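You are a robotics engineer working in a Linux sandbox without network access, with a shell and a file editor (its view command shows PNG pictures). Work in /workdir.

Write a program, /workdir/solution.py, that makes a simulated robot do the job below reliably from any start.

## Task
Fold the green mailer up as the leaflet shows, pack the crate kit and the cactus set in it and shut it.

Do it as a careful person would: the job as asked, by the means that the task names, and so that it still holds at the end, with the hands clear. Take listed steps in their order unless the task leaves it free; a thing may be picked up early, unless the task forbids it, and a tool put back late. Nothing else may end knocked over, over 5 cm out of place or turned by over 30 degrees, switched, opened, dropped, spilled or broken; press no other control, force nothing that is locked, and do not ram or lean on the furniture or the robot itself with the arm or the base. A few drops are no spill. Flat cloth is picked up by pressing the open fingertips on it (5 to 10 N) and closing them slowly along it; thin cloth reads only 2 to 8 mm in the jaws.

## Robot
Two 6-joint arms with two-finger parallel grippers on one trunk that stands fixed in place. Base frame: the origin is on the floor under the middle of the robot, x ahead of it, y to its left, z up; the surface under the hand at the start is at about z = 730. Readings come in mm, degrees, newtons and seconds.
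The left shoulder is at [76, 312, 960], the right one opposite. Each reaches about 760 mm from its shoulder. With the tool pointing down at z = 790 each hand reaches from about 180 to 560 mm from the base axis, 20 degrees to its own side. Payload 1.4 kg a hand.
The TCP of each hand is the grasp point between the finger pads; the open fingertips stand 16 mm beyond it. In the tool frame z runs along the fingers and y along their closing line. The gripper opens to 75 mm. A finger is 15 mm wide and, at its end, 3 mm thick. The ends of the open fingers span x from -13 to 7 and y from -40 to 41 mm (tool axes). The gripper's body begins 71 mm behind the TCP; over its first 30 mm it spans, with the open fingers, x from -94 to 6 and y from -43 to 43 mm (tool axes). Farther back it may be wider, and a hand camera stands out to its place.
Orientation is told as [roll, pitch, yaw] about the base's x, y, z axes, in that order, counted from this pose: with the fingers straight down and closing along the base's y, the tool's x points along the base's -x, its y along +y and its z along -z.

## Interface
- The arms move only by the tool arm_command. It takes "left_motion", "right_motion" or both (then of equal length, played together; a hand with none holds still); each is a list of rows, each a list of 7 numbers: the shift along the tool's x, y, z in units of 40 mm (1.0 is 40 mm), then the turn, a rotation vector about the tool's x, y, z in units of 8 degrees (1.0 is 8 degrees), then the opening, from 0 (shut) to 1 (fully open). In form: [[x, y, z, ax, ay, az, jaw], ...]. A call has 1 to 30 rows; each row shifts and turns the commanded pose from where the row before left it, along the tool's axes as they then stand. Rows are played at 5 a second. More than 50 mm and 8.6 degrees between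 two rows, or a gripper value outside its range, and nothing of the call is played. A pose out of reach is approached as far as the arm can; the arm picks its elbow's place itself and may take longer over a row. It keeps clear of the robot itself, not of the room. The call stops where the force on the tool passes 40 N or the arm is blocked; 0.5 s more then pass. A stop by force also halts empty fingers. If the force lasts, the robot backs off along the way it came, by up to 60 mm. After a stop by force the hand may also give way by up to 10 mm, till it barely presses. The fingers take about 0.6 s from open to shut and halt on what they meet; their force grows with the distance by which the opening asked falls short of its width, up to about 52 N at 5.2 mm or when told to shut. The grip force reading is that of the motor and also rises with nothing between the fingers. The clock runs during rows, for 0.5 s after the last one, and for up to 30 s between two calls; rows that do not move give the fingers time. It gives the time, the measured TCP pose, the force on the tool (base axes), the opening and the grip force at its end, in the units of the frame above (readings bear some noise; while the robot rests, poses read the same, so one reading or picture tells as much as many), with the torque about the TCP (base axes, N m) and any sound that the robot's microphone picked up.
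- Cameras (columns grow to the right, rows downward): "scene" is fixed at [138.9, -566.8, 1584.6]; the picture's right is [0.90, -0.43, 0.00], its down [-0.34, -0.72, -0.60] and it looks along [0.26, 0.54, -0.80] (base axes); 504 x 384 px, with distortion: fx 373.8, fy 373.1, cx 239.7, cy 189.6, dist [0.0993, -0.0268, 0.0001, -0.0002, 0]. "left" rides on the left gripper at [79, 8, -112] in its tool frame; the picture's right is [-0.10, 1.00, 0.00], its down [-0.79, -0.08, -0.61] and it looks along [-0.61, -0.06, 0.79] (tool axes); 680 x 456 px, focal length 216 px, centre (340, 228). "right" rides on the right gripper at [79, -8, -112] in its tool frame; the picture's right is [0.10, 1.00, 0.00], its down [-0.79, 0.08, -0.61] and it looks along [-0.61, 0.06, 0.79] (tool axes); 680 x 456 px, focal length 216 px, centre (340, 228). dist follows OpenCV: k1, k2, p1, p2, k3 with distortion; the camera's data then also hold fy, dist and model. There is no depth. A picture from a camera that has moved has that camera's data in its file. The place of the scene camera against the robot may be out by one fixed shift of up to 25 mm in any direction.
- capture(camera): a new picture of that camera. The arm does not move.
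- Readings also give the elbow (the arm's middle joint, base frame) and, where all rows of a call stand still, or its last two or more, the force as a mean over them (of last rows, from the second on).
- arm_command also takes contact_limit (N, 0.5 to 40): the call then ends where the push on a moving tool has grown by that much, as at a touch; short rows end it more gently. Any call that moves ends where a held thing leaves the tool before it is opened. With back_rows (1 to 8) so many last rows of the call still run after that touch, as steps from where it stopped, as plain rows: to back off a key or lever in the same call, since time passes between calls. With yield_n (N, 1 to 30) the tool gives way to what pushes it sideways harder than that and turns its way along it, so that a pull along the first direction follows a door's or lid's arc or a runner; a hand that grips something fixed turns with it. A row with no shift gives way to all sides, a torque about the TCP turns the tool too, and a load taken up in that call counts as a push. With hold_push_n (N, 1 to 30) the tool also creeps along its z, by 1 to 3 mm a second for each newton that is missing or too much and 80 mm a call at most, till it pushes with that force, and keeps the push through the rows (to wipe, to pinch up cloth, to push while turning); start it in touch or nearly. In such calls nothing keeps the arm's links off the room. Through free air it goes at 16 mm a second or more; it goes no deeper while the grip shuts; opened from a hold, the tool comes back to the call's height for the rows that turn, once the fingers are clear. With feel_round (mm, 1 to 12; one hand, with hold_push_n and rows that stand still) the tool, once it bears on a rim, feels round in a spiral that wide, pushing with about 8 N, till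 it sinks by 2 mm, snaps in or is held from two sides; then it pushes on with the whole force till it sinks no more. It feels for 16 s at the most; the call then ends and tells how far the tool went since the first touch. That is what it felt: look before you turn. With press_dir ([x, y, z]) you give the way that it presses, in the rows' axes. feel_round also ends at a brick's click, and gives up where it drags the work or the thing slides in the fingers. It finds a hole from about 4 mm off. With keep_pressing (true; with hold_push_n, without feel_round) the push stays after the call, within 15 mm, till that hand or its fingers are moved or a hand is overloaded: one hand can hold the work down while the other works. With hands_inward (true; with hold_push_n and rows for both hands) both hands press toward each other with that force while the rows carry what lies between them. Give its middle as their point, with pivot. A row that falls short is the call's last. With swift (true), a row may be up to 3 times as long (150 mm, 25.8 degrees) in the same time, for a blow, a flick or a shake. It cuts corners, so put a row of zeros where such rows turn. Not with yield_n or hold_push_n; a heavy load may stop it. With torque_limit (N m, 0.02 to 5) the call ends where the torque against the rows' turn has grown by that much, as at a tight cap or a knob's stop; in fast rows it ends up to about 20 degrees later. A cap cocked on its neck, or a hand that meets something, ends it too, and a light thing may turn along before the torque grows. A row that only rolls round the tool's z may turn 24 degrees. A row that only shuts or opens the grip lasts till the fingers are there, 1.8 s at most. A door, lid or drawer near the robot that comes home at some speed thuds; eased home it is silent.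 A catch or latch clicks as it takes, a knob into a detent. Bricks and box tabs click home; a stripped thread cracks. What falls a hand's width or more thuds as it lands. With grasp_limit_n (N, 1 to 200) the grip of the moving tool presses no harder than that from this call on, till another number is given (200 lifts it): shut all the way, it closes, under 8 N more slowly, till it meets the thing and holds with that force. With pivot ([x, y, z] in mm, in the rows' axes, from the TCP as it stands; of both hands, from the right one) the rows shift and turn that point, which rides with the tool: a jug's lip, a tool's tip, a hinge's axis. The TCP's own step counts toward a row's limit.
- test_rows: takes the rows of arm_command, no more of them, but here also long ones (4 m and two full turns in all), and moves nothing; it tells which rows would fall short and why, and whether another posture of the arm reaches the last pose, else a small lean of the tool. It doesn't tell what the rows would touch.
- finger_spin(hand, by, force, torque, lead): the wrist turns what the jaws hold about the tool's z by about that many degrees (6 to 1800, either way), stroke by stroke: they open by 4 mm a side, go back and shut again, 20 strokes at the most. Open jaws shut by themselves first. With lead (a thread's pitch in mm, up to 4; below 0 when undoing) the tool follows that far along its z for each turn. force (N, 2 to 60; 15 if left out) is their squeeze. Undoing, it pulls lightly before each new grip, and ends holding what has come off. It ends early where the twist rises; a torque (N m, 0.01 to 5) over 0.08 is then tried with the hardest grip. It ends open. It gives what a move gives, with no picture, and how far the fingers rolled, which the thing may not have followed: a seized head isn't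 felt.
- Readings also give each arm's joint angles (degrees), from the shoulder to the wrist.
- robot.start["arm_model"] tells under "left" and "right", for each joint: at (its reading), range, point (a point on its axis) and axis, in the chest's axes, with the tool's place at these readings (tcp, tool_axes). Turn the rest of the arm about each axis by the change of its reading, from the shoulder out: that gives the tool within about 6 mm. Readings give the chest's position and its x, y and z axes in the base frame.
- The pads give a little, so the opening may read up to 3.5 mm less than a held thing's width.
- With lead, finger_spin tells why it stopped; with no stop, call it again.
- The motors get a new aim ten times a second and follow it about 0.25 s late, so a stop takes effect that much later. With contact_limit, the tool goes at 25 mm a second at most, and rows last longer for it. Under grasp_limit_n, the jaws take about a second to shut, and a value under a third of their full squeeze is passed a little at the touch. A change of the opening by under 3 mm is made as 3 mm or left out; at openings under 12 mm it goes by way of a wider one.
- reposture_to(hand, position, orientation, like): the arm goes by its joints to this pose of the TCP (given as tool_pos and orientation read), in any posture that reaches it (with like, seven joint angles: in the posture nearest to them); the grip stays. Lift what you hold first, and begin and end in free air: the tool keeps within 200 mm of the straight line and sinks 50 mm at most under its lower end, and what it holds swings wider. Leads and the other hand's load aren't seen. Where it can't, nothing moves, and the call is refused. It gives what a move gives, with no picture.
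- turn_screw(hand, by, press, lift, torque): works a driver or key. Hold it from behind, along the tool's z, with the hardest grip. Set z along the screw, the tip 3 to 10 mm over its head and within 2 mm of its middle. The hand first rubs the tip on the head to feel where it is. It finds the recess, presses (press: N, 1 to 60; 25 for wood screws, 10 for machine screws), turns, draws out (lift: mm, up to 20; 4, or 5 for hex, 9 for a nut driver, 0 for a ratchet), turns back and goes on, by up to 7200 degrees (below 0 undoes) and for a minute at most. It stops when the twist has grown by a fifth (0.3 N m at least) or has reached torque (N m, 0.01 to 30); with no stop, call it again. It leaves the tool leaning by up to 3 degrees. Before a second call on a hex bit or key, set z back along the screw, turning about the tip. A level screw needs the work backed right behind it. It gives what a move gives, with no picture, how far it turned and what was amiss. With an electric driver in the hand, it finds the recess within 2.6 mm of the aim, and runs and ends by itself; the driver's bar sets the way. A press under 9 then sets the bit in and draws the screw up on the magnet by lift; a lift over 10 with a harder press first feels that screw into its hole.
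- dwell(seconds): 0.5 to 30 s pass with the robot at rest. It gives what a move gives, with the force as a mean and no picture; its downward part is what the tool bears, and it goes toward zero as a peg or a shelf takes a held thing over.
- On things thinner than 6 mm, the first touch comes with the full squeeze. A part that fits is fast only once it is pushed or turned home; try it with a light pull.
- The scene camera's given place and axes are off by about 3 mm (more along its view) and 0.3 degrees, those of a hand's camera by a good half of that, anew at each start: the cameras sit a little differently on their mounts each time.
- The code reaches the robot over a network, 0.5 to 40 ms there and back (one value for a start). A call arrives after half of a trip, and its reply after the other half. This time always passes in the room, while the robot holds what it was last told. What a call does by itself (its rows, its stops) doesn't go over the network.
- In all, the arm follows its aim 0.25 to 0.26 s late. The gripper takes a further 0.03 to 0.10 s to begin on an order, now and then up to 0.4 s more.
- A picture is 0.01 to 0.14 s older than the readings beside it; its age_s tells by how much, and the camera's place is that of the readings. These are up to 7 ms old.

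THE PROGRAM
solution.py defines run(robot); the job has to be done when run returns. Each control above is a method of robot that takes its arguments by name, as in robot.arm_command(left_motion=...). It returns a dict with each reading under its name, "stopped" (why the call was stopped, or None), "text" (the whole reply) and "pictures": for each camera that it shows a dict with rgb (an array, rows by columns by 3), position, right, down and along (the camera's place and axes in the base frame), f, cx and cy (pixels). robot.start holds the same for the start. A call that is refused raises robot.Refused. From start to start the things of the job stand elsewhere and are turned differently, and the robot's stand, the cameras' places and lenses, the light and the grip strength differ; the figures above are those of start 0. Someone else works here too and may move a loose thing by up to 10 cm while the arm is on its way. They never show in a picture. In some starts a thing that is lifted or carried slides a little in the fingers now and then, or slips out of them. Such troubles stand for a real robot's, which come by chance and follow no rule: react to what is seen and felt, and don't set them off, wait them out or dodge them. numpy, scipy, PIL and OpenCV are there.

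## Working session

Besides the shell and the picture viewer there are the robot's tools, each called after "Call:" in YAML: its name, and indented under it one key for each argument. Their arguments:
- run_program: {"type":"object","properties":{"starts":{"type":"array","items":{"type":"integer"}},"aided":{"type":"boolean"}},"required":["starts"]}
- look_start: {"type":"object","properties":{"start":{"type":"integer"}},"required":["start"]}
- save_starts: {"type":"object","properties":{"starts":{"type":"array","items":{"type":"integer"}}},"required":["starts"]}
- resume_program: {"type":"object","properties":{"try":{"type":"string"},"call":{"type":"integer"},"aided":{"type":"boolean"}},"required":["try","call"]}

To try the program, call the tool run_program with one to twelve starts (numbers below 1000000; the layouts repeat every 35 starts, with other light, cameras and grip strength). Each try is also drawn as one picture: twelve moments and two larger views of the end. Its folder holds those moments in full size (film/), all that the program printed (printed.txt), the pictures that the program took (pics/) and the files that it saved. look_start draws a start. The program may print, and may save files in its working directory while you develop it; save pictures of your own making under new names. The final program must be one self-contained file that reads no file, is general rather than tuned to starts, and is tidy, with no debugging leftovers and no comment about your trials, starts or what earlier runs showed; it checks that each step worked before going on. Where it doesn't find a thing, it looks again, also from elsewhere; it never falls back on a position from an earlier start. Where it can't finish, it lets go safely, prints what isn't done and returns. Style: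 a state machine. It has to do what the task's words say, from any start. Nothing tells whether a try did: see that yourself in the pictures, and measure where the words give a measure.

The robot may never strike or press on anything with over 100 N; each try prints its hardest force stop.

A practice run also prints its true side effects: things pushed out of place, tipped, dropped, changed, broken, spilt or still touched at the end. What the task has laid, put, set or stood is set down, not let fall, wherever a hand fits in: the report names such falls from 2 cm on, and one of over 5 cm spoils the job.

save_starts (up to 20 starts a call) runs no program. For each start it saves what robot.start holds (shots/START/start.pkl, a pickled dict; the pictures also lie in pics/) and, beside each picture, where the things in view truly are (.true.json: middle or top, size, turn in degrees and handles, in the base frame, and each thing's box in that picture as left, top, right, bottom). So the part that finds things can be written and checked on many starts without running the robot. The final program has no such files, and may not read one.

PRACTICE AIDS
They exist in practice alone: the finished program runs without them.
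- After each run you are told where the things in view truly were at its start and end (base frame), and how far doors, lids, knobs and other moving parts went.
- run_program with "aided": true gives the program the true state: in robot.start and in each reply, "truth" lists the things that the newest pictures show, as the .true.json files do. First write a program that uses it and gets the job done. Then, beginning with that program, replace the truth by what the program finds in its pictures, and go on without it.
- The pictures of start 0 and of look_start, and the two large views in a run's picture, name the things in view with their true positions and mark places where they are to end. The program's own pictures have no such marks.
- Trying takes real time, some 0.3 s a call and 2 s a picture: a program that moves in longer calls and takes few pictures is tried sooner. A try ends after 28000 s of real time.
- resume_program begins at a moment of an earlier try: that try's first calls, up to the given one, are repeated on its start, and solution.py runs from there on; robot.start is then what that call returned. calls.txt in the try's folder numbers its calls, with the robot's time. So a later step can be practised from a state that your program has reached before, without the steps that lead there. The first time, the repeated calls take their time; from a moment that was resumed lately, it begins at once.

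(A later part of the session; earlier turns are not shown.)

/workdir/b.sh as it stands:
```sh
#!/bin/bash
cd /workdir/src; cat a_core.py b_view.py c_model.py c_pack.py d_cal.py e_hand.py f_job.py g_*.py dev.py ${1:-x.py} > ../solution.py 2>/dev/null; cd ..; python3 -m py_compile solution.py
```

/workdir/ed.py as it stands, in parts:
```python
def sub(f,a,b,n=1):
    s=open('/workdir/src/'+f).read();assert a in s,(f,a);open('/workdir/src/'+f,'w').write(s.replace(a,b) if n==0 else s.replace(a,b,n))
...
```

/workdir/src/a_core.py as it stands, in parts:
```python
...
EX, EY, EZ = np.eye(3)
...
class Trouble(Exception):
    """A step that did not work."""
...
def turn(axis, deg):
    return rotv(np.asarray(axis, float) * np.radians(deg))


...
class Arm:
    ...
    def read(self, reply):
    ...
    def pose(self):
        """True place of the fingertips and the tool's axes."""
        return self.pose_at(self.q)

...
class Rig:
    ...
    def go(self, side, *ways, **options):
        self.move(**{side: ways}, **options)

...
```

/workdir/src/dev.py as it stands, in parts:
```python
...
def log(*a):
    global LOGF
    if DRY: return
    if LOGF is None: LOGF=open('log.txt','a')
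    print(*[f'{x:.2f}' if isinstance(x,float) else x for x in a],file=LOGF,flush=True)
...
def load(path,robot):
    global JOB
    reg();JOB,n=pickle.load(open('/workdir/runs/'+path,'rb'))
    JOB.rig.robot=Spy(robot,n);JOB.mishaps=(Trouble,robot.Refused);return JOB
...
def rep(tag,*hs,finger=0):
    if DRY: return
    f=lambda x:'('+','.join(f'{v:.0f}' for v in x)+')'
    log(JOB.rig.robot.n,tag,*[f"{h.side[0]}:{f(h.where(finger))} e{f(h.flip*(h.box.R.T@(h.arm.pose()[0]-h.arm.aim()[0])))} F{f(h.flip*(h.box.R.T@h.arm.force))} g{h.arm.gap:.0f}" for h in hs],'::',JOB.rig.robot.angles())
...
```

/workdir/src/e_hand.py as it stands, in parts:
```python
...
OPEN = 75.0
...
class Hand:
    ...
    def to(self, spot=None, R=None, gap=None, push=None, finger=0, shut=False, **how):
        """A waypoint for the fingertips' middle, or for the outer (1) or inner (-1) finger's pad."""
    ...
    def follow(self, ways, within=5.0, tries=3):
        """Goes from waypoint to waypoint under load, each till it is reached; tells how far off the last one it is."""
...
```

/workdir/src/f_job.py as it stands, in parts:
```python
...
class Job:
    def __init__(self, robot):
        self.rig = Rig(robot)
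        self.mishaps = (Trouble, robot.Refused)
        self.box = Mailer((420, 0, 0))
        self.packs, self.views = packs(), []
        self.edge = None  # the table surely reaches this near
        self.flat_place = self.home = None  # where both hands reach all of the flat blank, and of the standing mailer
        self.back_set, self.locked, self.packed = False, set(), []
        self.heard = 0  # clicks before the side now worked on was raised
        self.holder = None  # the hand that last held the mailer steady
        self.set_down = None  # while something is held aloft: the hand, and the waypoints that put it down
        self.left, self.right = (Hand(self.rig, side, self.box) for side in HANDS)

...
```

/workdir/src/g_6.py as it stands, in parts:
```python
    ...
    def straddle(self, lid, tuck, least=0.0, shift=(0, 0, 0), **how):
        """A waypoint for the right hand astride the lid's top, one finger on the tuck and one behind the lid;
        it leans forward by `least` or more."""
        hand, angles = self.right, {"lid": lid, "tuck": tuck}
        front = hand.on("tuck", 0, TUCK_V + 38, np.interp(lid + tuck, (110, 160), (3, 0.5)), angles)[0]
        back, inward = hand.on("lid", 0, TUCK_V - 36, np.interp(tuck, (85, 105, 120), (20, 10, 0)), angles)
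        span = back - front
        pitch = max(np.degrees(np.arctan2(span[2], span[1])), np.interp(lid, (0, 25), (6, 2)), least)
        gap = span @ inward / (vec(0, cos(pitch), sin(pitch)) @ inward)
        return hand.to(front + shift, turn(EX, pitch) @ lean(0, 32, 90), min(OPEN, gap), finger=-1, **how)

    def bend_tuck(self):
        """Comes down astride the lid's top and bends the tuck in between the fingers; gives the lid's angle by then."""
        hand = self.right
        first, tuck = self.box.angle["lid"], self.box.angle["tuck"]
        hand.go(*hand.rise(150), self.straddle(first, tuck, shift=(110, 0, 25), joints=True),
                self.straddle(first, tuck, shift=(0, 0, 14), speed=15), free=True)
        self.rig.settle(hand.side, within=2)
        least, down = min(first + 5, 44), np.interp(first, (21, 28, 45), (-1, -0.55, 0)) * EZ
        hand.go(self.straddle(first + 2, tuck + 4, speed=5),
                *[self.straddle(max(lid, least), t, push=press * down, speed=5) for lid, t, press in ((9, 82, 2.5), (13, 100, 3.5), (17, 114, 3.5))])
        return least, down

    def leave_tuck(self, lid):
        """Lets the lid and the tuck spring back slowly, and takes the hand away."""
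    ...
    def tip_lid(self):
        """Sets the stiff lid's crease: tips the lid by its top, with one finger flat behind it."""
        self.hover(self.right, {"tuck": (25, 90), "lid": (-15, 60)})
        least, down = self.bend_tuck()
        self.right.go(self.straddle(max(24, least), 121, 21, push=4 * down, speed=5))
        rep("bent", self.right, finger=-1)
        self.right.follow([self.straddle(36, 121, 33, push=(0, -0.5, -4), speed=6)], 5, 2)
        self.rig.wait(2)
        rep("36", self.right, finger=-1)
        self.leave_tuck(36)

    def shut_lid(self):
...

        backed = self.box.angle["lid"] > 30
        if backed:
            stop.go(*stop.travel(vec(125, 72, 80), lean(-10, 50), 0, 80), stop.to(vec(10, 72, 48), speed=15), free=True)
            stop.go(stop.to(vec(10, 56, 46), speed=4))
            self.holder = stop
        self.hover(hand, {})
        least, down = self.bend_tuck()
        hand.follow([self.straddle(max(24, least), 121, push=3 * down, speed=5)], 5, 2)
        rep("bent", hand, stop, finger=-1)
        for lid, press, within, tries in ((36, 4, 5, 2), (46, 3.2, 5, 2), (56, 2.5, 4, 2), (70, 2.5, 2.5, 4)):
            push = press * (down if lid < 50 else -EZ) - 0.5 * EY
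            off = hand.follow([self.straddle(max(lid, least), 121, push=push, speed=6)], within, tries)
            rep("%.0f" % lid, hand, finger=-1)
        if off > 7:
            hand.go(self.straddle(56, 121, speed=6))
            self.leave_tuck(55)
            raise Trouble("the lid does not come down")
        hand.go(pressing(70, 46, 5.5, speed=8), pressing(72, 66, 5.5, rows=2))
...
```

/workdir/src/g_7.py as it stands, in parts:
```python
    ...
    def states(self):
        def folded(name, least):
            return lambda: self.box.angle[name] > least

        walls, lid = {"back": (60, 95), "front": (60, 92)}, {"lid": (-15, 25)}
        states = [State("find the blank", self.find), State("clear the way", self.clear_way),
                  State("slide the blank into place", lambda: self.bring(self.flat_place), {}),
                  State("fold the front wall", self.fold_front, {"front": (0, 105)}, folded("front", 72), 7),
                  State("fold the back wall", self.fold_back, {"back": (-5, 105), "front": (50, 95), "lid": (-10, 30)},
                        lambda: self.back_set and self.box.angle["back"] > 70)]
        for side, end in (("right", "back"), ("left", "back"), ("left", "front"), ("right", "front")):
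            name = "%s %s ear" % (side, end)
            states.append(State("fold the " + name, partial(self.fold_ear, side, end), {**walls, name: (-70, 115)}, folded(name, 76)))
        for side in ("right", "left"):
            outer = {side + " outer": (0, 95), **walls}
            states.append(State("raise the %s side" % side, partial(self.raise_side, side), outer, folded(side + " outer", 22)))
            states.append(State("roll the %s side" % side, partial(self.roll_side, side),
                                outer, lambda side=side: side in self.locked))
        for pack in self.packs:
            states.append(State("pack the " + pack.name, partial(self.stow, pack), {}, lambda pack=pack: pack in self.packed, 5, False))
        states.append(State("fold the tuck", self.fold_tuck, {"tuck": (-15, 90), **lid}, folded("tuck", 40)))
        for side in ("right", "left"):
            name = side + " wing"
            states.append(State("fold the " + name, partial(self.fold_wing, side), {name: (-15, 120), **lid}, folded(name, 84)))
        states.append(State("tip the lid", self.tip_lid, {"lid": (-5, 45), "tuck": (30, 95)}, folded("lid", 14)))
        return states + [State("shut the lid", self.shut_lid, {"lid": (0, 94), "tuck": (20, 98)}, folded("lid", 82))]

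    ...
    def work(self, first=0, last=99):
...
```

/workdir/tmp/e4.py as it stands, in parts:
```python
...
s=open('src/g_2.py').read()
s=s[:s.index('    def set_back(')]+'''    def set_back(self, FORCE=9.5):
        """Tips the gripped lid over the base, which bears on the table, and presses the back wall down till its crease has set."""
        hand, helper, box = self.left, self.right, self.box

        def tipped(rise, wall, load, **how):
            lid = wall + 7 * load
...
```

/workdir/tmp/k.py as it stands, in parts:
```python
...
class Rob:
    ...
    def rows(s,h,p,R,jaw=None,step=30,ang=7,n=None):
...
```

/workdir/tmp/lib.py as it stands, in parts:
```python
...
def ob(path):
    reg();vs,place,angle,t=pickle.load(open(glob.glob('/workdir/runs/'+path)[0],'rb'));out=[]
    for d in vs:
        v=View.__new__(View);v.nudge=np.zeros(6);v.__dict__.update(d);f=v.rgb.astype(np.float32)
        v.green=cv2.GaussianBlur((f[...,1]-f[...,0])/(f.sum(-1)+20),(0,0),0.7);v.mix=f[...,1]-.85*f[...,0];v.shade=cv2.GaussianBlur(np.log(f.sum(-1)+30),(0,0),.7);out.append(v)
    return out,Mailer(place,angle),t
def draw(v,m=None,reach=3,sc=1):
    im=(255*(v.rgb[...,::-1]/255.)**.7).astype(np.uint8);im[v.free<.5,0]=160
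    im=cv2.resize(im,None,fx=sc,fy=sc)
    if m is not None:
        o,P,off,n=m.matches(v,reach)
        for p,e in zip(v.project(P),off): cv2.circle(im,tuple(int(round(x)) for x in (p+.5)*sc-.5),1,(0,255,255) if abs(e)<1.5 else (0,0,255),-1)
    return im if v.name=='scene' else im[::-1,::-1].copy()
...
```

```bash
cd /workdir && for r in 096 097; do echo == $r; cat runs/${r}_start221/log.txt | cut -c1-220; done; for d in runs/090_*; do echo $d; grep -E "^[0-9]+ (bent|36|46|56|70|opened|home) " $d/log.txt | tail -7 | cut -c1-150; done
```

```text
== 096
bias -6
725 seen r 0.82 [400.5  -1.3 -91.3] lid~21 tuck~71 :: F=90 B=91 lid=16 tuck=76 Lo=90 Lt=82 Li=97 Lw=94 Ro=90 Rt=83 Ri=97 Rw=92 |410,-2,-91
732 bent r:(-1,-2,126) e(-1,17,13) F(1,1,10) g52 l:(364,-134,170) e(0,-1,-0) F(-0,1,0) g30 :: lid=14 tuck=98 |402,0,-91 tilt 9
734 36 r:(-2,-8,118) e(-2,18,18) F(4,2,14) g52 :: lid=26 |403,1,-92 tilt 14
736 46 r:(-5,-17,104) e(-4,15,18) F(1,2,13) g52 :: lid=40 tuck=96 |403,4,-92 tilt 18
738 56 r:(-6,-24,90) e(-5,12,18) F(2,1,10) g52 :: lid=52 |403,5,-93 tilt 19
742 70 r:(-9,-29,69) e(-9,7,18) F(3,-5,14) g52 :: F=91 B=88 lid=59 |408,11,-91 tilt 10
EXC Trouble('the lid does not come down') ['run:j.shut_lid();j.survey(R)', 'shut_lid:raise Trouble("the lid does not come down")']
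== 097
bias 0
725 spoilt r:(7,-21,80) e(9,6,12) F(2,-4,15) g0 :: F=90 B=90 lid=34 tuck=75 Lo=90 Lt=82 Li=97 Lw=94 Ro=90 Rt=82 Ri=97 Rw=92 |353,3,-102 tilt 3
732 seen lrs 0.82 [ 335.4    2.5 -104.6] lid~23 tuck~72 :: Lfe=89 |344,6,-105
735 seen r 0.81 [ 336.9    7.6 -104.6] lid~23 :: lid=18 |344,6,-105
741 bent r:(5,-16,111) e(5,-3,-3) F(2,-2,4) g37 l:(329,-156,170) e(-0,-2,0) F(1,0,0) g30 :: lid=30 tuck=119 |345,5,-104
742 36 r:(2,-19,104) e(2,-0,0) F(1,2,3) g38 :: lid=34 tuck=122 |347,6,-105
743 46 r:(0,-26,91) e(0,0,-0) F(-1,1,4) g38 :: lid=46 |347,8,-105
744 56 r:(-1,-30,76) e(-1,0,-0) F(2,1,5) g38 :: lid=56 |348,8,-105
745 70 r:(-2,-31,57) e(-1,1,-0) F(1,0,5) g38 :: lid=70 |349,9,-105
746 opened r:(3,-2,80) e(3,2,-3) F(-1,2,2) g66 :: tuck=104 |344,7,-105
751 home r:(5,-9,60) e(5,-0,-3) F(3,-1,9) g66 :: lid=92 tuck=88 |340,6,-105
759 seen lrs 0.74 [ 339.2   -0.7 -104.2] lid~87 tuck~92 ::  |343,6,-105
runs/090_start202
700 36 r:(3,-23,99) e(3,-4,-6) F(-1,2,1) g34 :: lid=33 |412,1,-88
714 bent r:(3,-18,113) e(3,-7,-4) F(1,-1,4) g38 :: lid=29 tuck=124 |413,5,-86
715 36 r:(2,-22,102) e(1,-4,-1) F(-1,2,3) g38 :: lid=34 tuck=129 |413,5,-86
716 46 r:(1,-28,90) e(1,-3,-1) F(-1,1,3) g38 :: lid=44 |413,5,-86
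717 56 r:(2,-32,77) e(2,-2,-1) F(-0,-0,3) g38 :: lid=55 |413,5,-86
719 opened r:(4,-4,75) e(3,0,-7) F(-2,3,2) g66 :: lid=77 tuck=100 |411,3,-87
724 home r:(4,-9,63) e(4,-1,-1) F(3,-1,11) g66 :: lid=92 tuck=88 |408,0,-87
runs/090_start219
636 36 r:(3,-23,99) e(3,-4,-5) F(-2,0,-0) g34 :: lid=34 |419,1,-90
653 bent r:(4,-19,112) e(4,-9,-4) F(1,-3,3) g37 :: lid=30 tuck=121 |423,3,-88
655 36 r:(4,-24,101) e(4,-5,-3) F(0,-0,3) g38 :: lid=35 tuck=127 |422,3,-88
657 46 r:(3,-29,89) e(3,-3,-2) F(1,-1,3) g38 :: lid=44 |422,4,-88
658 56 r:(-1,-28,77) e(-1,1,0) F(-0,1,2) g38 :: lid=52 tuck=129 |426,8,-88
661 opened r:(1,0,82) e(1,5,-2) F(-3,3,3) g66 :: lid=66 tuck=105 |424,7,-88
665 home r:(3,-10,60) e(3,-1,-3) F(1,0,6) g66 :: lid=92 tuck=88 |419,5,-89
runs/090_start221
801 home r:(0,-7,65) e(0,3,2) F(1,0,8) g66 :: lid=85 tuck=58 |468,-4,-91
818 bent r:(0,-28,92) e(0,-3,-1) F(-1,2,0) g39 :: lid=61 tuck=72 |484,-5,-89
819 36 r:(0,-28,91) e(0,-3,-2) F(-2,0,0) g39 ::  |484,-5,-89
820 46 r:(0,-29,90) e(0,-2,-0) F(-1,1,0) g39 ::  |484,-5,-89
822 56 r:(5,-37,69) e(4,-6,-7) F(-0,0,-0) g39 :: lid=71 |484,-5,-89
827 opened r:(6,-4,75) e(6,0,-9) F(-2,2,0) g66 :: lid=80 |485,-8,-89
832 home r:(1,-8,65) e(1,1,2) F(1,-1,6) g66 :: lid=85 tuck=58 |484,-4,-90
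runs/090_start224
716 36 r:(4,-25,96) e(4,-4,-7) F(-1,2,1) g35 :: lid=32 |403,15,-88
733 bent r:(2,-16,114) e(2,-6,-3) F(0,-1,4) g37 :: lid=26 tuck=122 |409,20,-87
734 36 r:(2,-22,103) e(1,-1,0) F(-0,1,3) g41 :: lid=29 tuck=126 |408,20,-87
735 46 r:(2,-26,91) e(2,-0,0) F(-0,3,4) g38 :: lid=39 tuck=130 |407,20,-87
736 56 r:(2,-31,78) e(2,-0,1) F(1,-1,4) g38 :: lid=49 |407,20,-87
738 opened r:(4,-8,74) e(4,-4,-8) F(-1,3,2) g67 :: lid=76 tuck=101 |403,17,-87
743 home r:(2,-6,67) e(2,3,4) F(4,-4,15) g67 :: lid=84 tuck=95 |404,19,-88
runs/090_start229
626 36 r:(4,-24,98) e(4,-4,-6) F(-0,1,2) g34 :: lid=33 |400,9,-89
640 bent r:(3,-19,111) e(3,-8,-6) F(-0,-2,3) g37 :: lid=29 tuck=120 |403,14,-87
641 36 r:(3,-23,101) e(2,-4,-3) F(0,1,3) g38 :: lid=35 tuck=126 |403,14,-87
642 46 r:(3,-29,89) e(3,-2,-2) F(-0,1,4) g38 :: lid=45 |403,14,-87
643 56 r:(2,-32,74) e(2,-1,-2) F(1,0,3) g38 :: lid=55 |404,16,-87
646 opened r:(4,1,79) e(4,6,-4) F(-1,3,2) g66 :: tuck=105 |403,16,-87
651 home r:(3,-13,58) e(2,-3,-4) F(2,0,9) g66 :: lid=92 tuck=88 |394,17,-89
runs/090_start232
617 36 r:(3,-24,98) e(3,-4,-6) F(-0,2,2) g35 :: lid=32 |410,-17,-94
631 bent r:(2,-16,111) e(2,-5,-5) F(-0,0,2) g37 :: lid=25 tuck=125 |413,-15,-92
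632 36 r:(2,-20,101) e(1,-2,-3) F(-2,2,3) g40 :: tuck=130 |411,-15,-93
633 46 r:(2,-27,89) e(2,-1,-2) F(-0,2,2) g40 :: lid=37 |411,-15,-93
634 56 r:(2,-31,77) e(2,-0,0) F(-0,1,3) g40 :: lid=46 |411,-15,-93
636 opened r:(2,1,82) e(2,6,-2) F(-2,2,2) g66 :: tuck=106 |410,-14,-93
640 home r:(3,-10,58) e(3,-1,-5) F(2,-0,5) g66 :: lid=92 tuck=88 |404,-15,-94
runs/090_start241
671 36 r:(3,-25,97) e(3,-5,-7) F(-1,1,1) g36 :: lid=32 |404,-2,-90
686 bent r:(2,-16,113) e(2,-6,-3) F(1,-2,3) g36 :: lid=27 tuck=123 |409,-1,-88
687 36 r:(2,-22,102) e(1,-4,-1) F(-1,-1,3) g40 :: lid=32 tuck=125 |409,-1,-88
688 46 r:(1,-29,89) e(1,-4,-3) F(-0,1,4) g40 :: lid=43 |409,-1,-88
689 56 r:(1,-33,76) e(1,-3,-2) F(-0,0,4) g40 :: lid=53 |409,-1,-88
691 opened r:(4,1,81) e(3,5,-2) F(-1,3,3) g66 :: tuck=106 |409,-1,-88
695 home r:(4,-9,60) e(4,-1,-3) F(1,1,6) g66 :: lid=92 tuck=88 |404,-2,-89
runs/090_start248
690 36 r:(4,-25,97) e(4,-5,-6) F(-0,1,2) g34 :: lid=32 |420,-4,-87
704 bent r:(3,-16,111) e(3,-5,-6) F(4,-4,3) g36 :: lid=27 tuck=127 |425,1,-85
705 36 r:(2,-22,100) e(1,-2,-2) F(-1,3,4) g40 :: lid=33 |426,1,-85
706 46 r:(2,-29,88) e(2,-1,-2) F(-1,1,3) g40 :: lid=44 |426,1,-85
707 56 r:(1,-32,75) e(1,-1,-0) F(-1,2,2) g40 :: lid=53 |426,1,-85
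709 opened r:(3,-7,75) e(3,-1,-6) F(-1,3,2) g66 :: lid=75 tuck=102 |420,-1,-85
713 home r:(3,-12,61) e(3,-2,-1) F(3,-1,11) g66 :: lid=92 tuck=88 |418,-3,-85
runs/090_start249
630 36 r:(4,-23,99) e(4,-3,-5) F(-0,1,3) g34 :: lid=32 |402,0,-90
644 bent r:(2,-17,113) e(2,-6,-4) F(0,-2,2) g37 :: lid=28 tuck=121 |405,3,-89
645 36 r:(1,-21,102) e(0,-3,-1) F(-1,1,4) g38 :: lid=34 tuck=127 |404,3,-88
646 46 r:(1,-28,89) e(1,-2,-2) F(-1,1,4) g38 :: lid=44 |404,3,-88
647 56 r:(1,-32,76) e(1,-2,-1) F(0,0,2) g38 :: lid=54 |404,3,-88
649 opened r:(3,1,79) e(2,5,-4) F(-1,3,3) g66 :: lid=69 tuck=104 |405,3,-89
654 home r:(4,-9,61) e(4,-0,-2) F(2,1,7) g66 :: lid=92 tuck=88 |399,0,-89
runs/090_start250
619 36 r:(3,-22,99) e(3,-2,-5) F(-2,2,0) g34 :: lid=33 |405,-9,-91
634 bent r:(2,-17,112) e(2,-6,-4) F(0,-2,2) g37 :: lid=28 tuck=122 |407,-6,-90
635 36 r:(2,-23,101) e(1,-4,-3) F(-3,2,3) g40 :: lid=34 tuck=125 |407,-6,-90
636 46 r:(2,-29,88) e(2,-2,-2) F(-1,2,2) g40 :: lid=44 |407,-6,-90
637 56 r:(2,-33,75) e(2,-2,-1) F(-0,0,2) g40 :: lid=53 |407,-6,-90
639 opened r:(4,1,81) e(4,5,-3) F(-1,3,1) g66 :: tuck=105 |406,-5,-91
644 home r:(4,-11,60) e(4,-2,-3) F(1,0,8) g66 :: lid=92 tuck=88 |399,-5,-91
runs/090_start251
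597 36 r:(3,-24,98) e(3,-4,-5) F(-0,2,1) g34 :: lid=33 |401,-7,-91
611 bent r:(3,-17,112) e(3,-6,-4) F(0,-1,4) g38 :: lid=26 tuck=122 |405,-4,-89
612 36 r:(3,-23,102) e(1,-4,-1) F(-1,2,5) g38 :: lid=34 tuck=125 |405,-4,-89
613 46 r:(2,-30,89) e(2,-3,-1) F(-1,2,4) g38 :: lid=44 |405,-4,-89
614 56 r:(2,-33,75) e(2,-2,-2) F(0,1,3) g38 :: lid=55 |406,-3,-90
616 opened r:(3,-1,78) e(3,4,-4) F(-2,5,2) g67 :: lid=69 tuck=104 |406,-3,-90
620 home r:(4,-11,60) e(4,-1,-2) F(1,2,6) g67 :: lid=92 tuck=88 |400,-4,-90
runs/090_start252
584 36 r:(3,-23,99) e(3,-4,-5) F(0,2,2) g34 :: lid=32 |390,-9,-91
601 bent r:(1,-16,113) e(1,-6,-4) F(1,-2,3) g37 :: lid=27 tuck=120 |393,-4,-89
602 36 r:(1,-23,103) e(0,-4,-1) F(-1,2,3) g40 :: lid=33 |393,-4,-89
603 46 r:(1,-30,89) e(1,-4,-2) F(-0,-0,2) g40 :: lid=44 |393,-4,-89
604 56 r:(0,-35,76) e(0,-4,-1) F(-2,1,2) g40 :: lid=54 |393,-4,-89
606 opened r:(6,1,80) e(6,6,-4) F(-0,1,2) g66 :: tuck=106 |393,-5,-90
611 home r:(4,-11,59) e(4,-2,-4) F(2,2,6) g66 :: lid=92 tuck=88 |386,-4,-90
```

```bash
cd /workdir && ls runs/096_start221 runs/096_start221/film runs/096_start221/pics | head -60; cat runs/096_start221/calls.txt | tail -30 | cut -c1-200; cat tmp/lib.py; sed -n 1,80p src/c_model.py
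```

```text
runs/096_start221:
calls.txt
film
film.png
log.txt
ob_725.pkl
pics
printed.txt
solution.py

runs/096_start221/film:
00_1451s.png
01_1451s.png
02_1451s.png
03_1451s.png
04_1451s.png
05_1451s.png
06_1451s.png
07_1451s.png
08_1451s.png
09_1490s.png
10_1490s.png
11_1490s.png

runs/096_start221/pics:
786_scene.json
786_scene.png
789_right.json
789_right.png
718 1449.6 s reposture_to
719 1451.3 s dwell
720 1451.4 s capture
721 1451.4 s capture
722 1451.5 s capture
723 1454.4 s arm_command
724 1456.2 s dwell
725 1456.2 s capture
726 1462.5 s arm_command
727 1463.2 s arm_command
728 1464.1 s arm_command
729 1464.8 s arm_command
730 1467.5 s arm_command
731 1468.3 s arm_command
732 1469.0 s arm_command
733 1470.2 s arm_command
734 1470.9 s arm_command
735 1472.0 s arm_command
736 1472.8 s arm_command
737 1473.9 s arm_command
738 1474.7 s arm_command
739 1476.0 s arm_command
740 1476.8 s arm_command
741 1477.5 s arm_command
742 1478.2 s arm_command
743 1479.6 s arm_command
744 1480.5 s arm_command
745 1485.3 s arm_command
746 1489.0 s arm_command
747 1489.8 s reposture_to
import sys,types,glob
exec(open('/workdir/solution.py').read().split('@guard')[0])
exec(open('/workdir/src/dry_dev.py').read())
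class Fake:
    start={};Refused=Exception
def start(n):
    st=pickle.load(open(f'/workdir/shots/{n}/start.pkl','rb'));arms={s:Arm(st,s) for s in HANDS};tr={}
    for f in glob.glob(f'/workdir/shots/{n}/**/*.true.json',recursive=True):
        d=json.load(open(f));d=d['things'] if isinstance(d,dict) else d
        tr.update({t['name']:t for t in d})
    return st,arms,{k:View(k,p,arms) for k,p in st['pictures'].items()},tr
def ob(path):
    reg();vs,place,angle,t=pickle.load(open(glob.glob('/workdir/runs/'+path)[0],'rb'));out=[]
    for d in vs:
        v=View.__new__(View);v.nudge=np.zeros(6);v.__dict__.update(d);f=v.rgb.astype(np.float32)
        v.green=cv2.GaussianBlur((f[...,1]-f[...,0])/(f.sum(-1)+20),(0,0),0.7);v.mix=f[...,1]-.85*f[...,0];v.shade=cv2.GaussianBlur(np.log(f.sum(-1)+30),(0,0),.7);out.append(v)
    return out,Mailer(place,angle),t
def draw(v,m=None,reach=3,sc=1):
    im=(255*(v.rgb[...,::-1]/255.)**.7).astype(np.uint8);im[v.free<.5,0]=160
    im=cv2.resize(im,None,fx=sc,fy=sc)
    if m is not None:
        o,P,off,n=m.matches(v,reach)
        for p,e in zip(v.project(P),off): cv2.circle(im,tuple(int(round(x)) for x in (p+.5)*sc-.5),1,(0,255,255) if abs(e)<1.5 else (0,0,255),-1)
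    return im if v.name=='scene' else im[::-1,::-1].copy()
def mont(ims,c,name='a',size=None):
    h,w=size or ims[0].shape[:2];ims=[cv2.resize(i,(w,h),interpolation=cv2.INTER_AREA) for i in ims]
    while len(ims)%c: ims.append(ims[0]*0)
    cv2.imwrite(f'/workdir/tmp/{name}.png',np.vstack([np.hstack(ims[k:k+c]) for k in range(0,len(ims),c)]))

def job(n=0,place=(405,-10,-90)):
    f=Fake();f.start=start(n)[0];j=Job(f);j.box.place=vec(*place);return j
def rch(h,spot,R):
    w=h.to(vec(*spot),R);return round(h.arm.reach(w.tip,w.R))


# ---------------------------------------------------------------- the mailer
# Box axes: u along the long side, v toward the lid, w up; the origin lies under the middle of the base.
CARD = 3.0
HALF_U, HALF_V = 83.2, 48.6  # the base's creases
EAR_U, WING_U = 80.0, 72.0
TOP_U, INNER_U, END_U = 141.3, 148.1, 204.5
FRONT_V, LID_V, TUCK_V, TIP_V = 106.0, 106.7, 200.3, 252.4
SIGN = {"left": -1, "right": 1}
SURE, LIKELY = 0.68, 0.5  # shares of the outline that fit a picture
OTHER = {"left": "right", "right": "left"}


def mirrored(half, flip):
    return half + [(u * flip[0], v * flip[1]) for u, v in half[::-1]]


def cut_pattern():
    """Each panel's parent, the way it lies from its crease, the crease's distance, and its outline."""
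    tuck = [(67.5, TUCK_V), (67.5, 232.4), (64.8, 242.4), (57.5, 249.7), (47.5, TIP_V)]
    ear = [(EAR_U, 51.5), (120.5, 51.5), (124.8, 55.5), (124.8, 88), (99.5, 103), (EAR_U, 104)]
    wing = [(WING_U, 108.7), (82, 111), (92, 116.4), (100, 122.7), (109.5, 133), (121.2, 149), (121.2, 176.7),
            (WING_U, 194)]
    panels = {
        "base": (None, (0, 0), 0, mirrored([(HALF_U, -HALF_V), (HALF_U, HALF_V)], (-1, 1))),
        "front": ("base", (0, -1), HALF_V, mirrored([(EAR_U, -HALF_V), (EAR_U, -FRONT_V)], (-1, 1))),
        "back": ("base", (0, 1), HALF_V, mirrored([(EAR_U, HALF_V), (EAR_U, LID_V)], (-1, 1))),
        "lid": ("back", (0, 1), LID_V, mirrored([(WING_U, LID_V), (WING_U, TUCK_V)], (-1, 1))),
        "tuck": ("lid", (0, 1), TUCK_V, mirrored(tuck, (-1, 1))),
    }
    for side, s in SIGN.items():
        for name, parent, crease, outline in (
                ("front ear", "front", EAR_U, [(u, -v) for u, v in ear]),
                ("back ear", "back", EAR_U, ear),
                ("wing", "lid", WING_U, wing),
                ("outer", "base", HALF_U, mirrored([(HALF_U, 49.8), (TOP_U, 49.8)], (1, -1))),
                ("top", side + " outer", TOP_U, mirrored([(TOP_U, 45.9), (INNER_U, 45.5)], (1, -1))),
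                ("inner", side + " top", INNER_U, mirrored([(INNER_U, 45.5), (END_U, 42.6)], (1, -1)))):
            panels[side + " " + name] = (parent, (s, 0), crease, [(s * u, v) for u, v in outline])
    return panels


class Panel:
    """One flat piece of the blank, in the axes of the unfolded blank."""

    def __init__(self, name, parent, way, crease, outline):
        self.name, self.parent = name, parent
        self.way = vec(*way, 0)
        self.hinge, self.axis = self.way * crease + EZ * CARD / 2, np.cross(self.way, EZ)
        self.corners = np.array(outline, float)
        self.sides = np.roll(self.corners, -1, 0) - self.corners
        self.normals = np.array([unit([d[1], -d[0]]) for d in self.sides])
        self.normals *= np.sign(self.normals[0] @ (self.corners[0] - self.corners.mean(0)))
        self.offsets = (self.normals * self.corners).sum(1)

    def holds(self, uv):
        return (uv @ self.normals.T < self.offsets).all(-1)

    def rim(self, panels):
        """Points along the outline, their outward normals, and whether the card is cut there."""
        rows = []
        for a, d, n in zip(self.corners, self.sides, self.normals):
            count = max(1, int(np.linalg.norm(d) / 4))
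            rows += [[*(a + d * (k + 0.5) / count), 0, *n, 0] for k in range(count)]
        points, normals = np.array(rows)[:, :3], np.array(rows)[:, 3:]
        cut = ~np.any([p.holds((points + 0.8 * normals)[:, :2]) for p in panels], axis=0)
        plain = ~cut | (np.abs(points[:, :2]).min(1) > 12)  # all but the thumb notch and the tabs
        return points[plain], normals[plain], cut[plain]


PANELS = {name: Panel(name, *data) for name, data in cut_pattern().items()}
RIMS = {name: panel.rim(PANELS.values()) for name, panel in PANELS.items()}


def lineage(name):
    return [name] + lineage(PANELS[name].parent) if PANELS[name].parent else []


class Mailer:
```

```bash
cd /workdir && cat > tmp/v1.py <<'E'
exec(open('tmp/lib.py').read())
vs,m,t=ob('096_start221/ob_725.pkl')
print(m.place,{k:round(v) for k,v in m.angle.items()},t)
a=draw(vs[0],m,sc=2)
cv2.imwrite('tmp/a.png',a)
E
python3 tmp/v1.py; grep -E "seen|hover" runs/090_start221/log.txt | tail -22 | cut -c1-200; grep -n "def hover" -A22 src/*.py
```

```text
[403.9  -2.1 -91. ] {'base': 0, 'front': 88, 'back': 88, 'lid': 21, 'tuck': 71, 'left front ear': 90, 'left back ear': 90, 'left wing': 92, 'left outer': 90, 'left top': 84, 'left inner': 96, 'right front ear': 90, 'right back ear': 90, 'right wing': 94, 'right outer': 90, 'right top': 84, 'right inner': 96} {'front': 89.5, 'back': 90.9, 'lid': 15.9, 'tuck': 75.8, 'left outer': 89.6, 'left top': 82.5, 'left inner': 96.7, 'left wing': 93.6, 'right outer': 89.6, 'right top': 82.6, 'right inner': 96.7, 'right wing': 92.0}
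551 seen lrs 0.92 [402.5  40.8 -90.9]  ::  |405,41,-91
564 seen lrs 0.91 [402.3  38.2 -91. ] lid~1 ::  |405,41,-91
577 seen lrs 0.92 [401.9  40.3 -91. ]  ::  |405,41,-91
590 seen lrs 0.89 [407.   -5.2 -90. ]  ::  |410,-5,-90
593 seen l 0.87 [406.3  -6.1 -89.9] lid~3 tuck~-3 ::  |410,-5,-90
622 seen lrs 0.89 [408.6  -5.9 -90.4] lid~5 tuck~64 ::  |413,-6,-91
625 seen l 0.85 [408.5  -6.9 -90.5] lid~6 :: tuck=67 |413,-6,-91
631 seen r 0.80 [407.9  -8.1 -90.5] lid~6 Rw~0 ::  |415,-9,-91
663 seen lrs 0.89 [409.1  -4.9 -90.6] lid~4 tuck~64 Rw~94 :: Rw=92 |414,-5,-91
666 seen r 0.86 [406.5  -3.6 -90.5] lid~5 tuck~64 ::  |414,-5,-91
674 seen l 0.83 [409.9  -2.4 -90.7] lid~5 tuck~64 Lw~3 ::  |414,-2,-91
704 seen lrs 0.86 [404.3  -4.1 -92.5] lid~3 tuck~64 Lw~92 :: Lw=94 |409,-4,-93
707 seen r 0.82 [403.1  -2.2 -92.4] lid~3 tuck~52 ::  |409,-4,-93
722 seen lrs 0.90 [403.9  -2.1 -91. ] lid~21 tuck~71 :: tuck=76 |410,-2,-91
725 seen r 0.83 [401.4  -1.1 -91.2] lid~21 tuck~73 :: lid=16 |410,-2,-91
751 seen lrs 0.86 [425.7  -5.5 -90.8] lid~57 tuck~57 :: tuck=61 |432,-3,-91
754 seen r 0.71 [422.   -2.3 -91.2] lid~57 tuck~57 :: lid=53 |432,-3,-91
781 seen lrs 0.90 [441.8  -5.3 -91. ] lid~57 tuck~57 :: tuck=61 |448,-3,-91
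784 seen r 0.72 [438.1  -2.2 -91.4] lid~57 tuck~57 :: lid=53 |448,-3,-91
809 seen lrs 0.91 [459.8  -5.7 -90.8] lid~57 tuck~57 :: tuck=61 |465,-3,-91
812 seen r 0.71 [455.5  -2.4 -91.1] lid~57 tuck~57 :: lid=53 |465,-3,-91
840 seen lrs 0.85 [474.6  -5.5 -90.6] lid~57 tuck~57 :: tuck=61 |481,-4,-91
src/g_4.py:2:    def hover(self, hand, ranges):
src/g_4.py-3-        """Looks at the mailer from over the hand's own side of it."""
src/g_4.py-4-        hand.go(*hand.travel(vec(175, -10, 90), lean(10, 28), 0, 90), free=True)
src/g_4.py-5-        return self.observe([hand.side], ranges, 10)
src/g_4.py-6-
src/g_4.py-7-    @staticmethod
src/g_4.py-8-    def under_side(hand, angle, reach=108, shift=(0, 0, 0), **how):
src/g_4.py-9-        """A waypoint for the shut fingers under the side panel at this angle, so far from its crease."""
src/g_4.py-10-        outer = hand.side + " outer"
src/g_4.py-11-        spot = hand.on(outer, HALF_U + reach, -3, 5, {outer: angle})[0]
src/g_4.py-12-        return hand.to(spot + shift, lean(28, np.interp(angle, (30, 90), (50, 40))), 0, **how)
src/g_4.py-13-
src/g_4.py-14-    def slid(self, hand, lift):
src/g_4.py-15-        """How far the mailer, lifted by its lid, has slid down in the fingers, as this hand's camera shows it."""
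src/g_4.py-16-        view, hung = self.rig.look(hand.side), Mailer(self.box.place, {**self.box.angle, "back": 89})
src/g_4.py-17-        names = [name for name in PANELS if "lid" in lineage(name)]
src/g_4.py-18-        note("hang", views=[view], quiet=True)
src/g_4.py-19-
src/g_4.py-20-        def support(shift):
src/g_4.py-21-            view.mend(np.r_[self.box.toward(*shift) - lift * EZ, 0, 0, 0])
src/g_4.py-22-            return hung.support(view, names)
src/g_4.py-23-
src/g_4.py-24-        return max(np.mgrid[-4:5:4, -14:3:4, 0:lift + 1:3].reshape(3, -1).T, key=support)[2]
--
src/x7.py:17:    def hover(*a): hv(*a);j.box.place[0]+=bias
src/x7.py-18-    j.hover=hover
src/x7.py-19-    j.shut_lid();j.survey(R)
```

View /workdir/tmp/a.png

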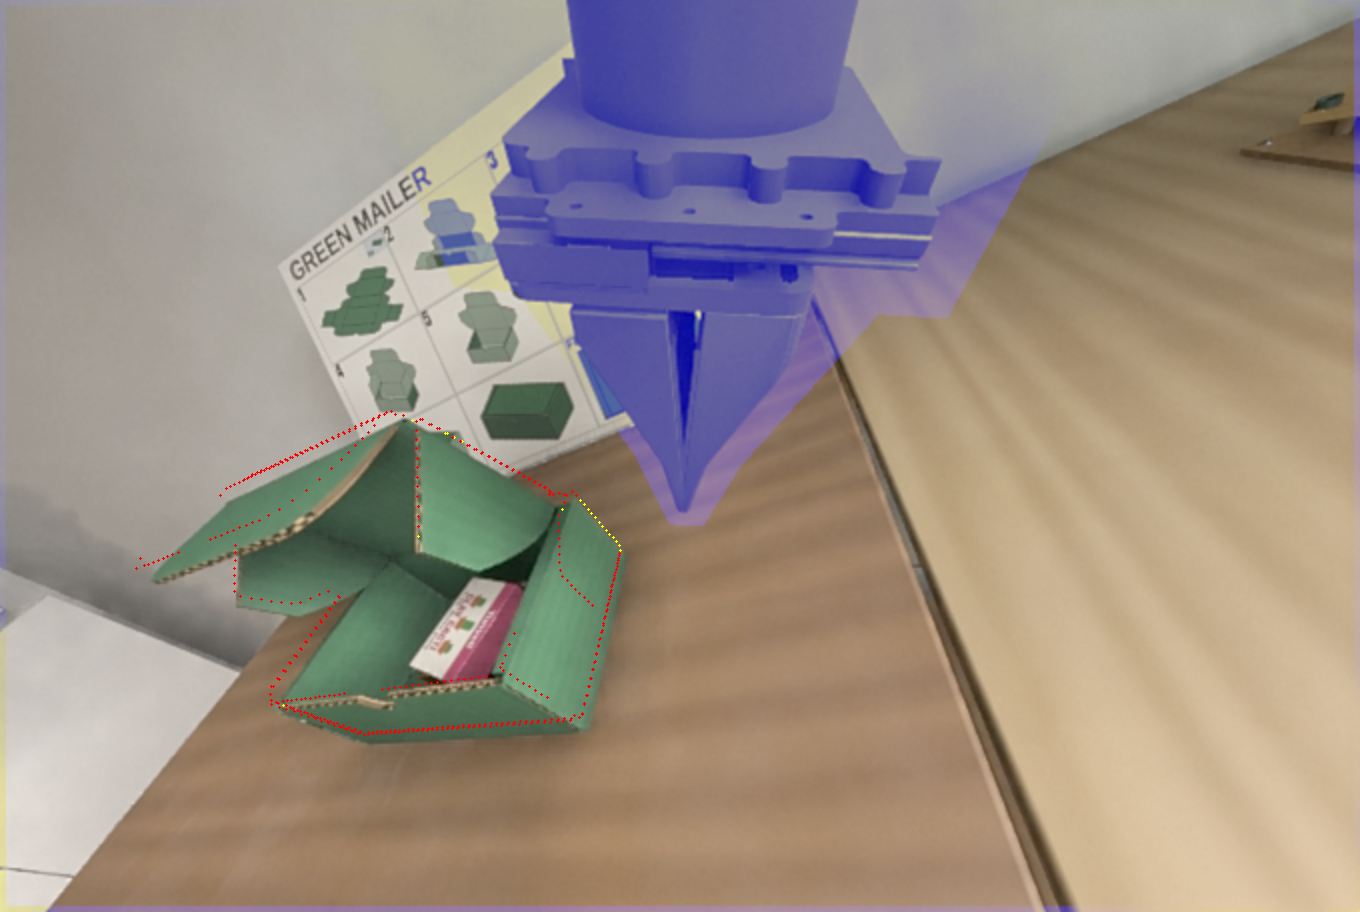

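```bash
cd /workdir && cat > tmp/v2.py <<'E'
import re,glob,numpy as np
for d in sorted(glob.glob('runs/090_*')):
    L=open(d+'/log.txt').read().split('\n');st=None;rows={}
    for l in L:
        m=re.match(r'CK s(\d+)',l)
        if m: st=int(m[1])
        m=re.match(r'\d+ seen (\w+) ([\d.]+) \[\s*([-\d.]+)\s+([-\d.]+)\s+([-\d.]+)\s*\](.*)::(.*)\|([-\d]+),([-\d]+),',l)
        if m: rows.setdefault((st,m[1]),[]).append((float(m[3])-int(m[8]),float(m[4])-int(m[9]),m[6],m[7]))
    f=lambda ks,c:np.mean([r[:2] for k in ks for r in rows.get((k,c),[])[:1]],0).round(1)
    print(d[-3:],'lrs 9-14',f(range(9,15),'lrs'),'r 15-17',f((15,16,17),'r'),'lrs17',f((17,),'lrs'),'r18',f((18,),'r'),'lrs18',f((18,),'lrs'),'r19',f((19,),'r'),rows[18,'lrs'][0][2:],rows[19,'r'][0][2:])
E
python3 tmp/v2.py; grep -n "def locate" -A45 src/c_model.py
```

```text
202 lrs 9-14 [-10.6  -6.9] r 15-17 [-9.1 -4.2] lrs17 [-9.8 -7.1] r18 [-10.5  -3.5] lrs18 [-11.1  -5.6] r19 [-12.6  -3.5] (' lid~22 tuck~73 ', ' tuck=80 ') (' lid~21 tuck~74 ', ' lid=15 ')
219 lrs 9-14 [-11.6  -4.3] r 15-17 [-12.5  -2.8] lrs17 [-12.8  -3.8] r18 [-13.5  -2.4] lrs18 [-13.9  -4.3] r19 [-14.5  -2.6] (' lid~22 tuck~72 Lt~84 Rt~84 ', ' lid=16 tuck=76 ') (' lid~21 tuck~74 Lt~84 Rt~84 ', '  ')
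221 lrs 9-14 [-4.  -0.5] r 15-17 [-7.3  1.2] lrs17 [-4.7 -0.1] r18 [-5.9  1.8] lrs18 [-6.1 -0.1] r19 [-8.6  0.9] (' lid~21 tuck~71 ', ' tuck=76 ') (' lid~21 tuck~73 ', ' lid=16 ')
224 lrs 9-14 [ 12.1 -11.5] r 15-17 [ 12.2 -12.7] lrs17 [ 10.3 -12.6] r18 [ 12.1 -12.6] lrs18 [ 11.9 -11.7] r19 [ 11.2 -12.5] ('  ', '  ') (' lid~19 tuck~76 ', '  ')
229 lrs 9-14 [  1.8 -10.5] r 15-17 [-0.6 -8. ] lrs17 [ 1.8 -9. ] r18 [-1.2 -8.2] lrs18 [  0.8 -10.2] r19 [-1.1 -7.9] (' lid~20 tuck~72 Li~96 ', ' tuck=77 ') (' lid~20 tuck~75 Li~96 ', ' lid=16 ')
232 lrs 9-14 [ 2.6 14.8] r 15-17 [ 3.3 13.8] lrs17 [ 1.5 15.9] r18 [ 1.6 14.2] lrs18 [ 1.8 15.9] r19 [ 0.4 14.5] (' lid~20 tuck~73 ', ' lid=15 tuck=77 ') (' lid~21 tuck~73 ', '  ')
241 lrs 9-14 [ 1.2 -3. ] r 15-17 [ 0.8 -2.9] lrs17 [-0.8 -3.7] r18 [ 0.3 -2.2] lrs18 [-0.4 -4.5] r19 [-0.6 -2.7] (' lid~21 tuck~73 Rt~84 ', '  ') (' lid~21 tuck~74 Rt~84 ', ' lid=15 tuck=78 ')
248 lrs 9-14 [-3.8  1.3] r 15-17 [-4.9  3.6] lrs17 [-5.2  1.8] r18 [-5.4  4. ] lrs18 [-5.1  1.6] r19 [-6.6  3.4] (' lid~19 tuck~76 Rt~84 Ri~96 ', ' lid=15 tuck=80 ') (' lid~18 tuck~78 Rt~84 Ri~96 ', '  ')
249 lrs 9-14 [-1.6 -4.4] r 15-17 [-2.1 -1.6] lrs17 [-3.3 -3.2] r18 [-2.8 -1.7] lrs18 [-4.3 -2.8] r19 [-4.  -1.5] (' lid~21 tuck~72 Lt~84 Li~96 ', ' lid=15 tuck=78 ') (' lid~20 tuck~74 Lt~84 Li~96 ', '  ')
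250 lrs 9-14 [ 2.9 11. ] r 15-17 [ 0.8 10.7] lrs17 [ 1.4 11.9] r18 [ 0.4 10.6] lrs18 [ 2.5 10.8] r19 [-0.9 11. ] ('  ', ' Lt=84 ') (' lid~21 tuck~73 ', ' lid=16 tuck=77 ')
251 lrs 9-14 [-1.8  4.1] r 15-17 [-2.1  4.6] lrs17 [-1.9  4.6] r18 [-2.8  4.7] lrs18 [-3.3  5.4] r19 [-4.4  5. ] (' lid~21 tuck~72 ', ' tuck=77 ') (' lid~20 tuck~73 ', ' lid=16 ')
252 lrs 9-14 [8.3 2.5] r 15-17 [8.7 2.2] lrs17 [7.9 1.8] r18 [8.2 2.9] lrs18 [7.  1.7] r19 [6.8 1.6] (' lid~21 tuck~72 ', '  ') (' lid~20 tuck~73 ', ' lid=15 tuck=77 ')
245:    def locate(self, views, ranges, shift, enough):
246-        """Tracks the mailer, searching ever wider while the outline does not fit; gives the share that fits."""
247-        guesses = [{name: angle} for name in list(ranges)[:1] for angle in np.linspace(*ranges[name], 6)] or [{}]
248-        best = (-1.0, None)
249-        for span, guess in [(0, {})] + [(span, guess) for span in (40, 110) for guess in guesses]:
250-            trial = Mailer(self.place, {**self.angle, **guess})
251-            for view in views:
252-                view.mend(np.zeros(6))
253-            if span:
254-                trial.search(views, span, span / 4)
255-            share = trial.track(views, ranges, 10 if span else shift)
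256-            if share > best[0] + 0.02:
257-                best = share, trial
258-            if share > enough:
259-                break
260-        if best[0] > LIKELY:
261-            self.place, self.angle = best[1].place, best[1].angle
262-        return best[0]
```

```bash
cd /workdir && for d in runs/090_*; do grep -E "^[0-9]+ bent " $d/log.txt | head -2 | cut -c1-90 | tr '\n' '|'; echo; done; for r in 091 092 093 094 095; do echo $r; grep -E "bias|bent" runs/${r}_*/log.txt | cut -c1-120; done
```

```text
697 bent r:(3,-11,112) e(3,-2,-5) F(-2,3,3) g34 :: lid=19 tuck=135 |412,2,-88|714 bent r:(3,-18,113) e(3,-7,-4) F(1,-1,4) g38 :: lid=29 tuck=124 |413,5,-86|
633 bent r:(2,-11,113) e(2,-2,-5) F(-2,2,1) g34 :: lid=20 tuck=131 |419,1,-90|653 bent r:(4,-19,112) e(4,-9,-4) F(1,-3,3) g37 :: lid=30 tuck=121 |423,3,-88|
711 bent r:(2,-13,113) e(2,-2,-5) F(-2,4,2) g35 :: lid=20 tuck=128 |406,-4,-92|731 bent r:(2,-15,114) e(2,-3,-2) F(0,-1,5) g38 :: lid=81 tuck=72 |421,-2,-91 tilt 37|
713 bent r:(4,-14,109) e(4,-3,-8) F(-2,3,1) g35 :: lid=18 tuck=134 |403,15,-88|733 bent r:(2,-16,114) e(2,-6,-3) F(0,-1,4) g37 :: lid=26 tuck=122 |409,20,-87|
623 bent r:(4,-12,112) e(4,-1,-6) F(-2,3,2) g34 :: B=91 lid=20 tuck=131 |400,9,-89|640 bent r:(3,-19,111) e(3,-8,-6) F(-0,-2,3) g37 :: lid=29 tuck=120 |403,14,-87|
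614 bent r:(2,-12,112) e(3,-2,-7) F(-3,4,1) g35 :: B=91 lid=19 tuck=130 |410,-17,-94|631 bent r:(2,-16,111) e(2,-5,-5) F(-0,0,2) g37 :: lid=25 tuck=125 |413,-15,-92|
668 bent r:(2,-13,111) e(2,-3,-7) F(-2,2,3) g36 :: lid=18 tuck=132 |404,-2,-90|686 bent r:(2,-16,113) e(2,-6,-3) F(1,-2,3) g36 :: lid=27 tuck=123 |409,-1,-88|
687 bent r:(4,-15,110) e(4,-4,-7) F(-1,3,2) g34 :: lid=19 tuck=135 |421,-4,-88|704 bent r:(3,-16,111) e(3,-5,-6) F(4,-4,3) g36 :: lid=27 tuck=127 |425,1,-85|
627 bent r:(4,-11,113) e(4,-2,-4) F(-1,2,2) g34 :: lid=19 tuck=132 |402,0,-90|644 bent r:(2,-17,113) e(2,-6,-4) F(0,-2,2) g37 :: lid=28 tuck=121 |405,3,-89|
616 bent r:(3,-11,113) e(3,-1,-5) F(-2,4,1) g34 :: B=91 lid=19 tuck=131 |405,-9,-91|634 bent r:(2,-17,112) e(2,-6,-4) F(0,-2,2) g37 :: lid=28 tuck=122 |407,-6,-90|
594 bent r:(2,-13,111) e(3,-2,-6) F(-1,3,3) g34 :: lid=20 tuck=131 |402,-7,-91|611 bent r:(3,-17,112) e(3,-6,-4) F(0,-1,4) g38 :: lid=26 tuck=122 |405,-4,-89|
581 bent r:(2,-11,113) e(3,-2,-5) F(-2,3,2) g34 :: lid=19 tuck=129 |391,-8,-91|601 bent r:(1,-16,113) e(1,-6,-4) F(1,-2,3) g37 :: lid=27 tuck=120 |393,-4,-89|
091
738 bent r:(3,-19,112) e(3,-8,-3) F(2,-2,4) g38 :: lid=31 tuck=112 |410,-2,-91
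092
732 bent r:(-3,16,140) e(-3,30,29) F(7,-3,16) g39 l:(11,70,39) e(2,13,-7) F(0,4,-2) g0 :: lid=20 tuck=104 |411,2,-91 til
093
bias 0
732 bent r:(2,-17,113) e(2,-5,-2) F(0,-3,3) g37 l:(9,57,43) e(-0,-1,-3) F(-0,3,-1) g0 :: lid=28 tuck=117 |407,-2,-91
094
bias -5
732 bent r:(-1,-18,125) e(-1,-6,9) F(4,-6,12) g38 l:(9,83,38) e(-0,19,-8) F(-1,8,-5) g0 :: lid=62 |414,-2,-91 tilt 24
095
bias 5
734 bent r:(4,-19,112) e(4,-7,-4) F(1,-2,3) g38 l:(9,53,43) e(0,-2,-3) F(-0,3,-1) g0 :: lid=26 tuck=122 |408,-2,-91
```

```bash
cd /workdir && cat > tmp/e1.py <<'E'
from ed import *
sub('g_6.py','''        return hand.to(front + shift, turn(EX, pitch)''','''        return hand.to(front + shift + self.behind * EY, turn(EX, pitch)''')
sub('g_6.py','''    def bend_tuck(self):''','''    def check_astride(self, way):
        """Backs off if the fingers have caught the tuck by its edge or rest on the lid; they then come farther behind."""
        arm = self.right.arm
        if arm.gap > way.jaw * OPEN + 8 or arm.pose()[0][2] > way.tip[2] + 7:
            self.leave_tuck(28)
            self.behind = min(self.behind + 3, 9)
            raise Trouble("the fingers are not astride the lid's top")

    def bend_tuck(self):''')
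sub('g_6.py','''        self.right.go(self.straddle(max(24, least), 121, 21, push=4 * down, speed=5))
        rep("bent", self.right, finger=-1)
''','''        bent = self.straddle(max(24, least), 121, 21, push=4 * down, speed=5)
        self.right.go(bent)
        rep("bent", self.right, finger=-1)
        self.check_astride(bent)
''')
sub('g_6.py','''        hand.follow([self.straddle(max(24, least), 121, push=3 * down, speed=5)], 5, 2)
        rep("bent", hand, stop, finger=-1)
''','''        bent = self.straddle(max(24, least), 121, push=3 * down, speed=5)
        hand.follow([bent], 5, 2)
        rep("bent", hand, stop, finger=-1)
        self.check_astride(bent)
''')
sub('f_job.py','''        self.holder = None ''','''        self.behind = 2.5  # how much farther back than it is seen the fingers take the lid's top
        self.holder = None ''')
sub('g_7.py','''lambda: self.back_set and self.box.angle["back"] > 70)]''','''lambda: self.back_set and self.box.angle["back"] > 70, 6)]''')
E
PYTHONPATH=. python3 tmp/e1.py; cat > src/x7.py <<'E'
@guard
def run(robot):
    j=load('090_start221/ck_s19.pkl',robot);j.rig.still=True;j.behind=2.5
    n=int(os.getcwd().split('runs/')[-1][:3]) if 'runs/' in os.getcwd() else 0
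    bias={98:-3.5,99:8,100:-9}.get(n,0);log('bias',bias)
    w=j.rig.wait;j.rig.wait=lambda s:w(min(s,3))
    hv=j.hover
    def hover(*a): hv(*a);j.box.place[0]+=bias
    j.hover=hover
    j.work(19)
E
./b.sh x7.py; cat tmp/smoke.sh
```

```text
#!/bin/bash
# smoke.sh START: runs solution.py against a robot that fails at its first call
mkdir -p /tmp/sm/000_start$1; cd /tmp/sm/000_start$1; rm -f log.txt
python3 - <<'E'
import pickle
class R:
    start=pickle.load(open('/workdir/shots/0/start.pkl','rb'))
    class Refused(Exception): pass
    def arm_command(s,**k): raise SystemExit('reached the first call')
g={'__name__':'solution'};exec(open('/workdir/solution.py').read(),g);g['run'](R())
E
cat log.txt 2>/dev/null
```

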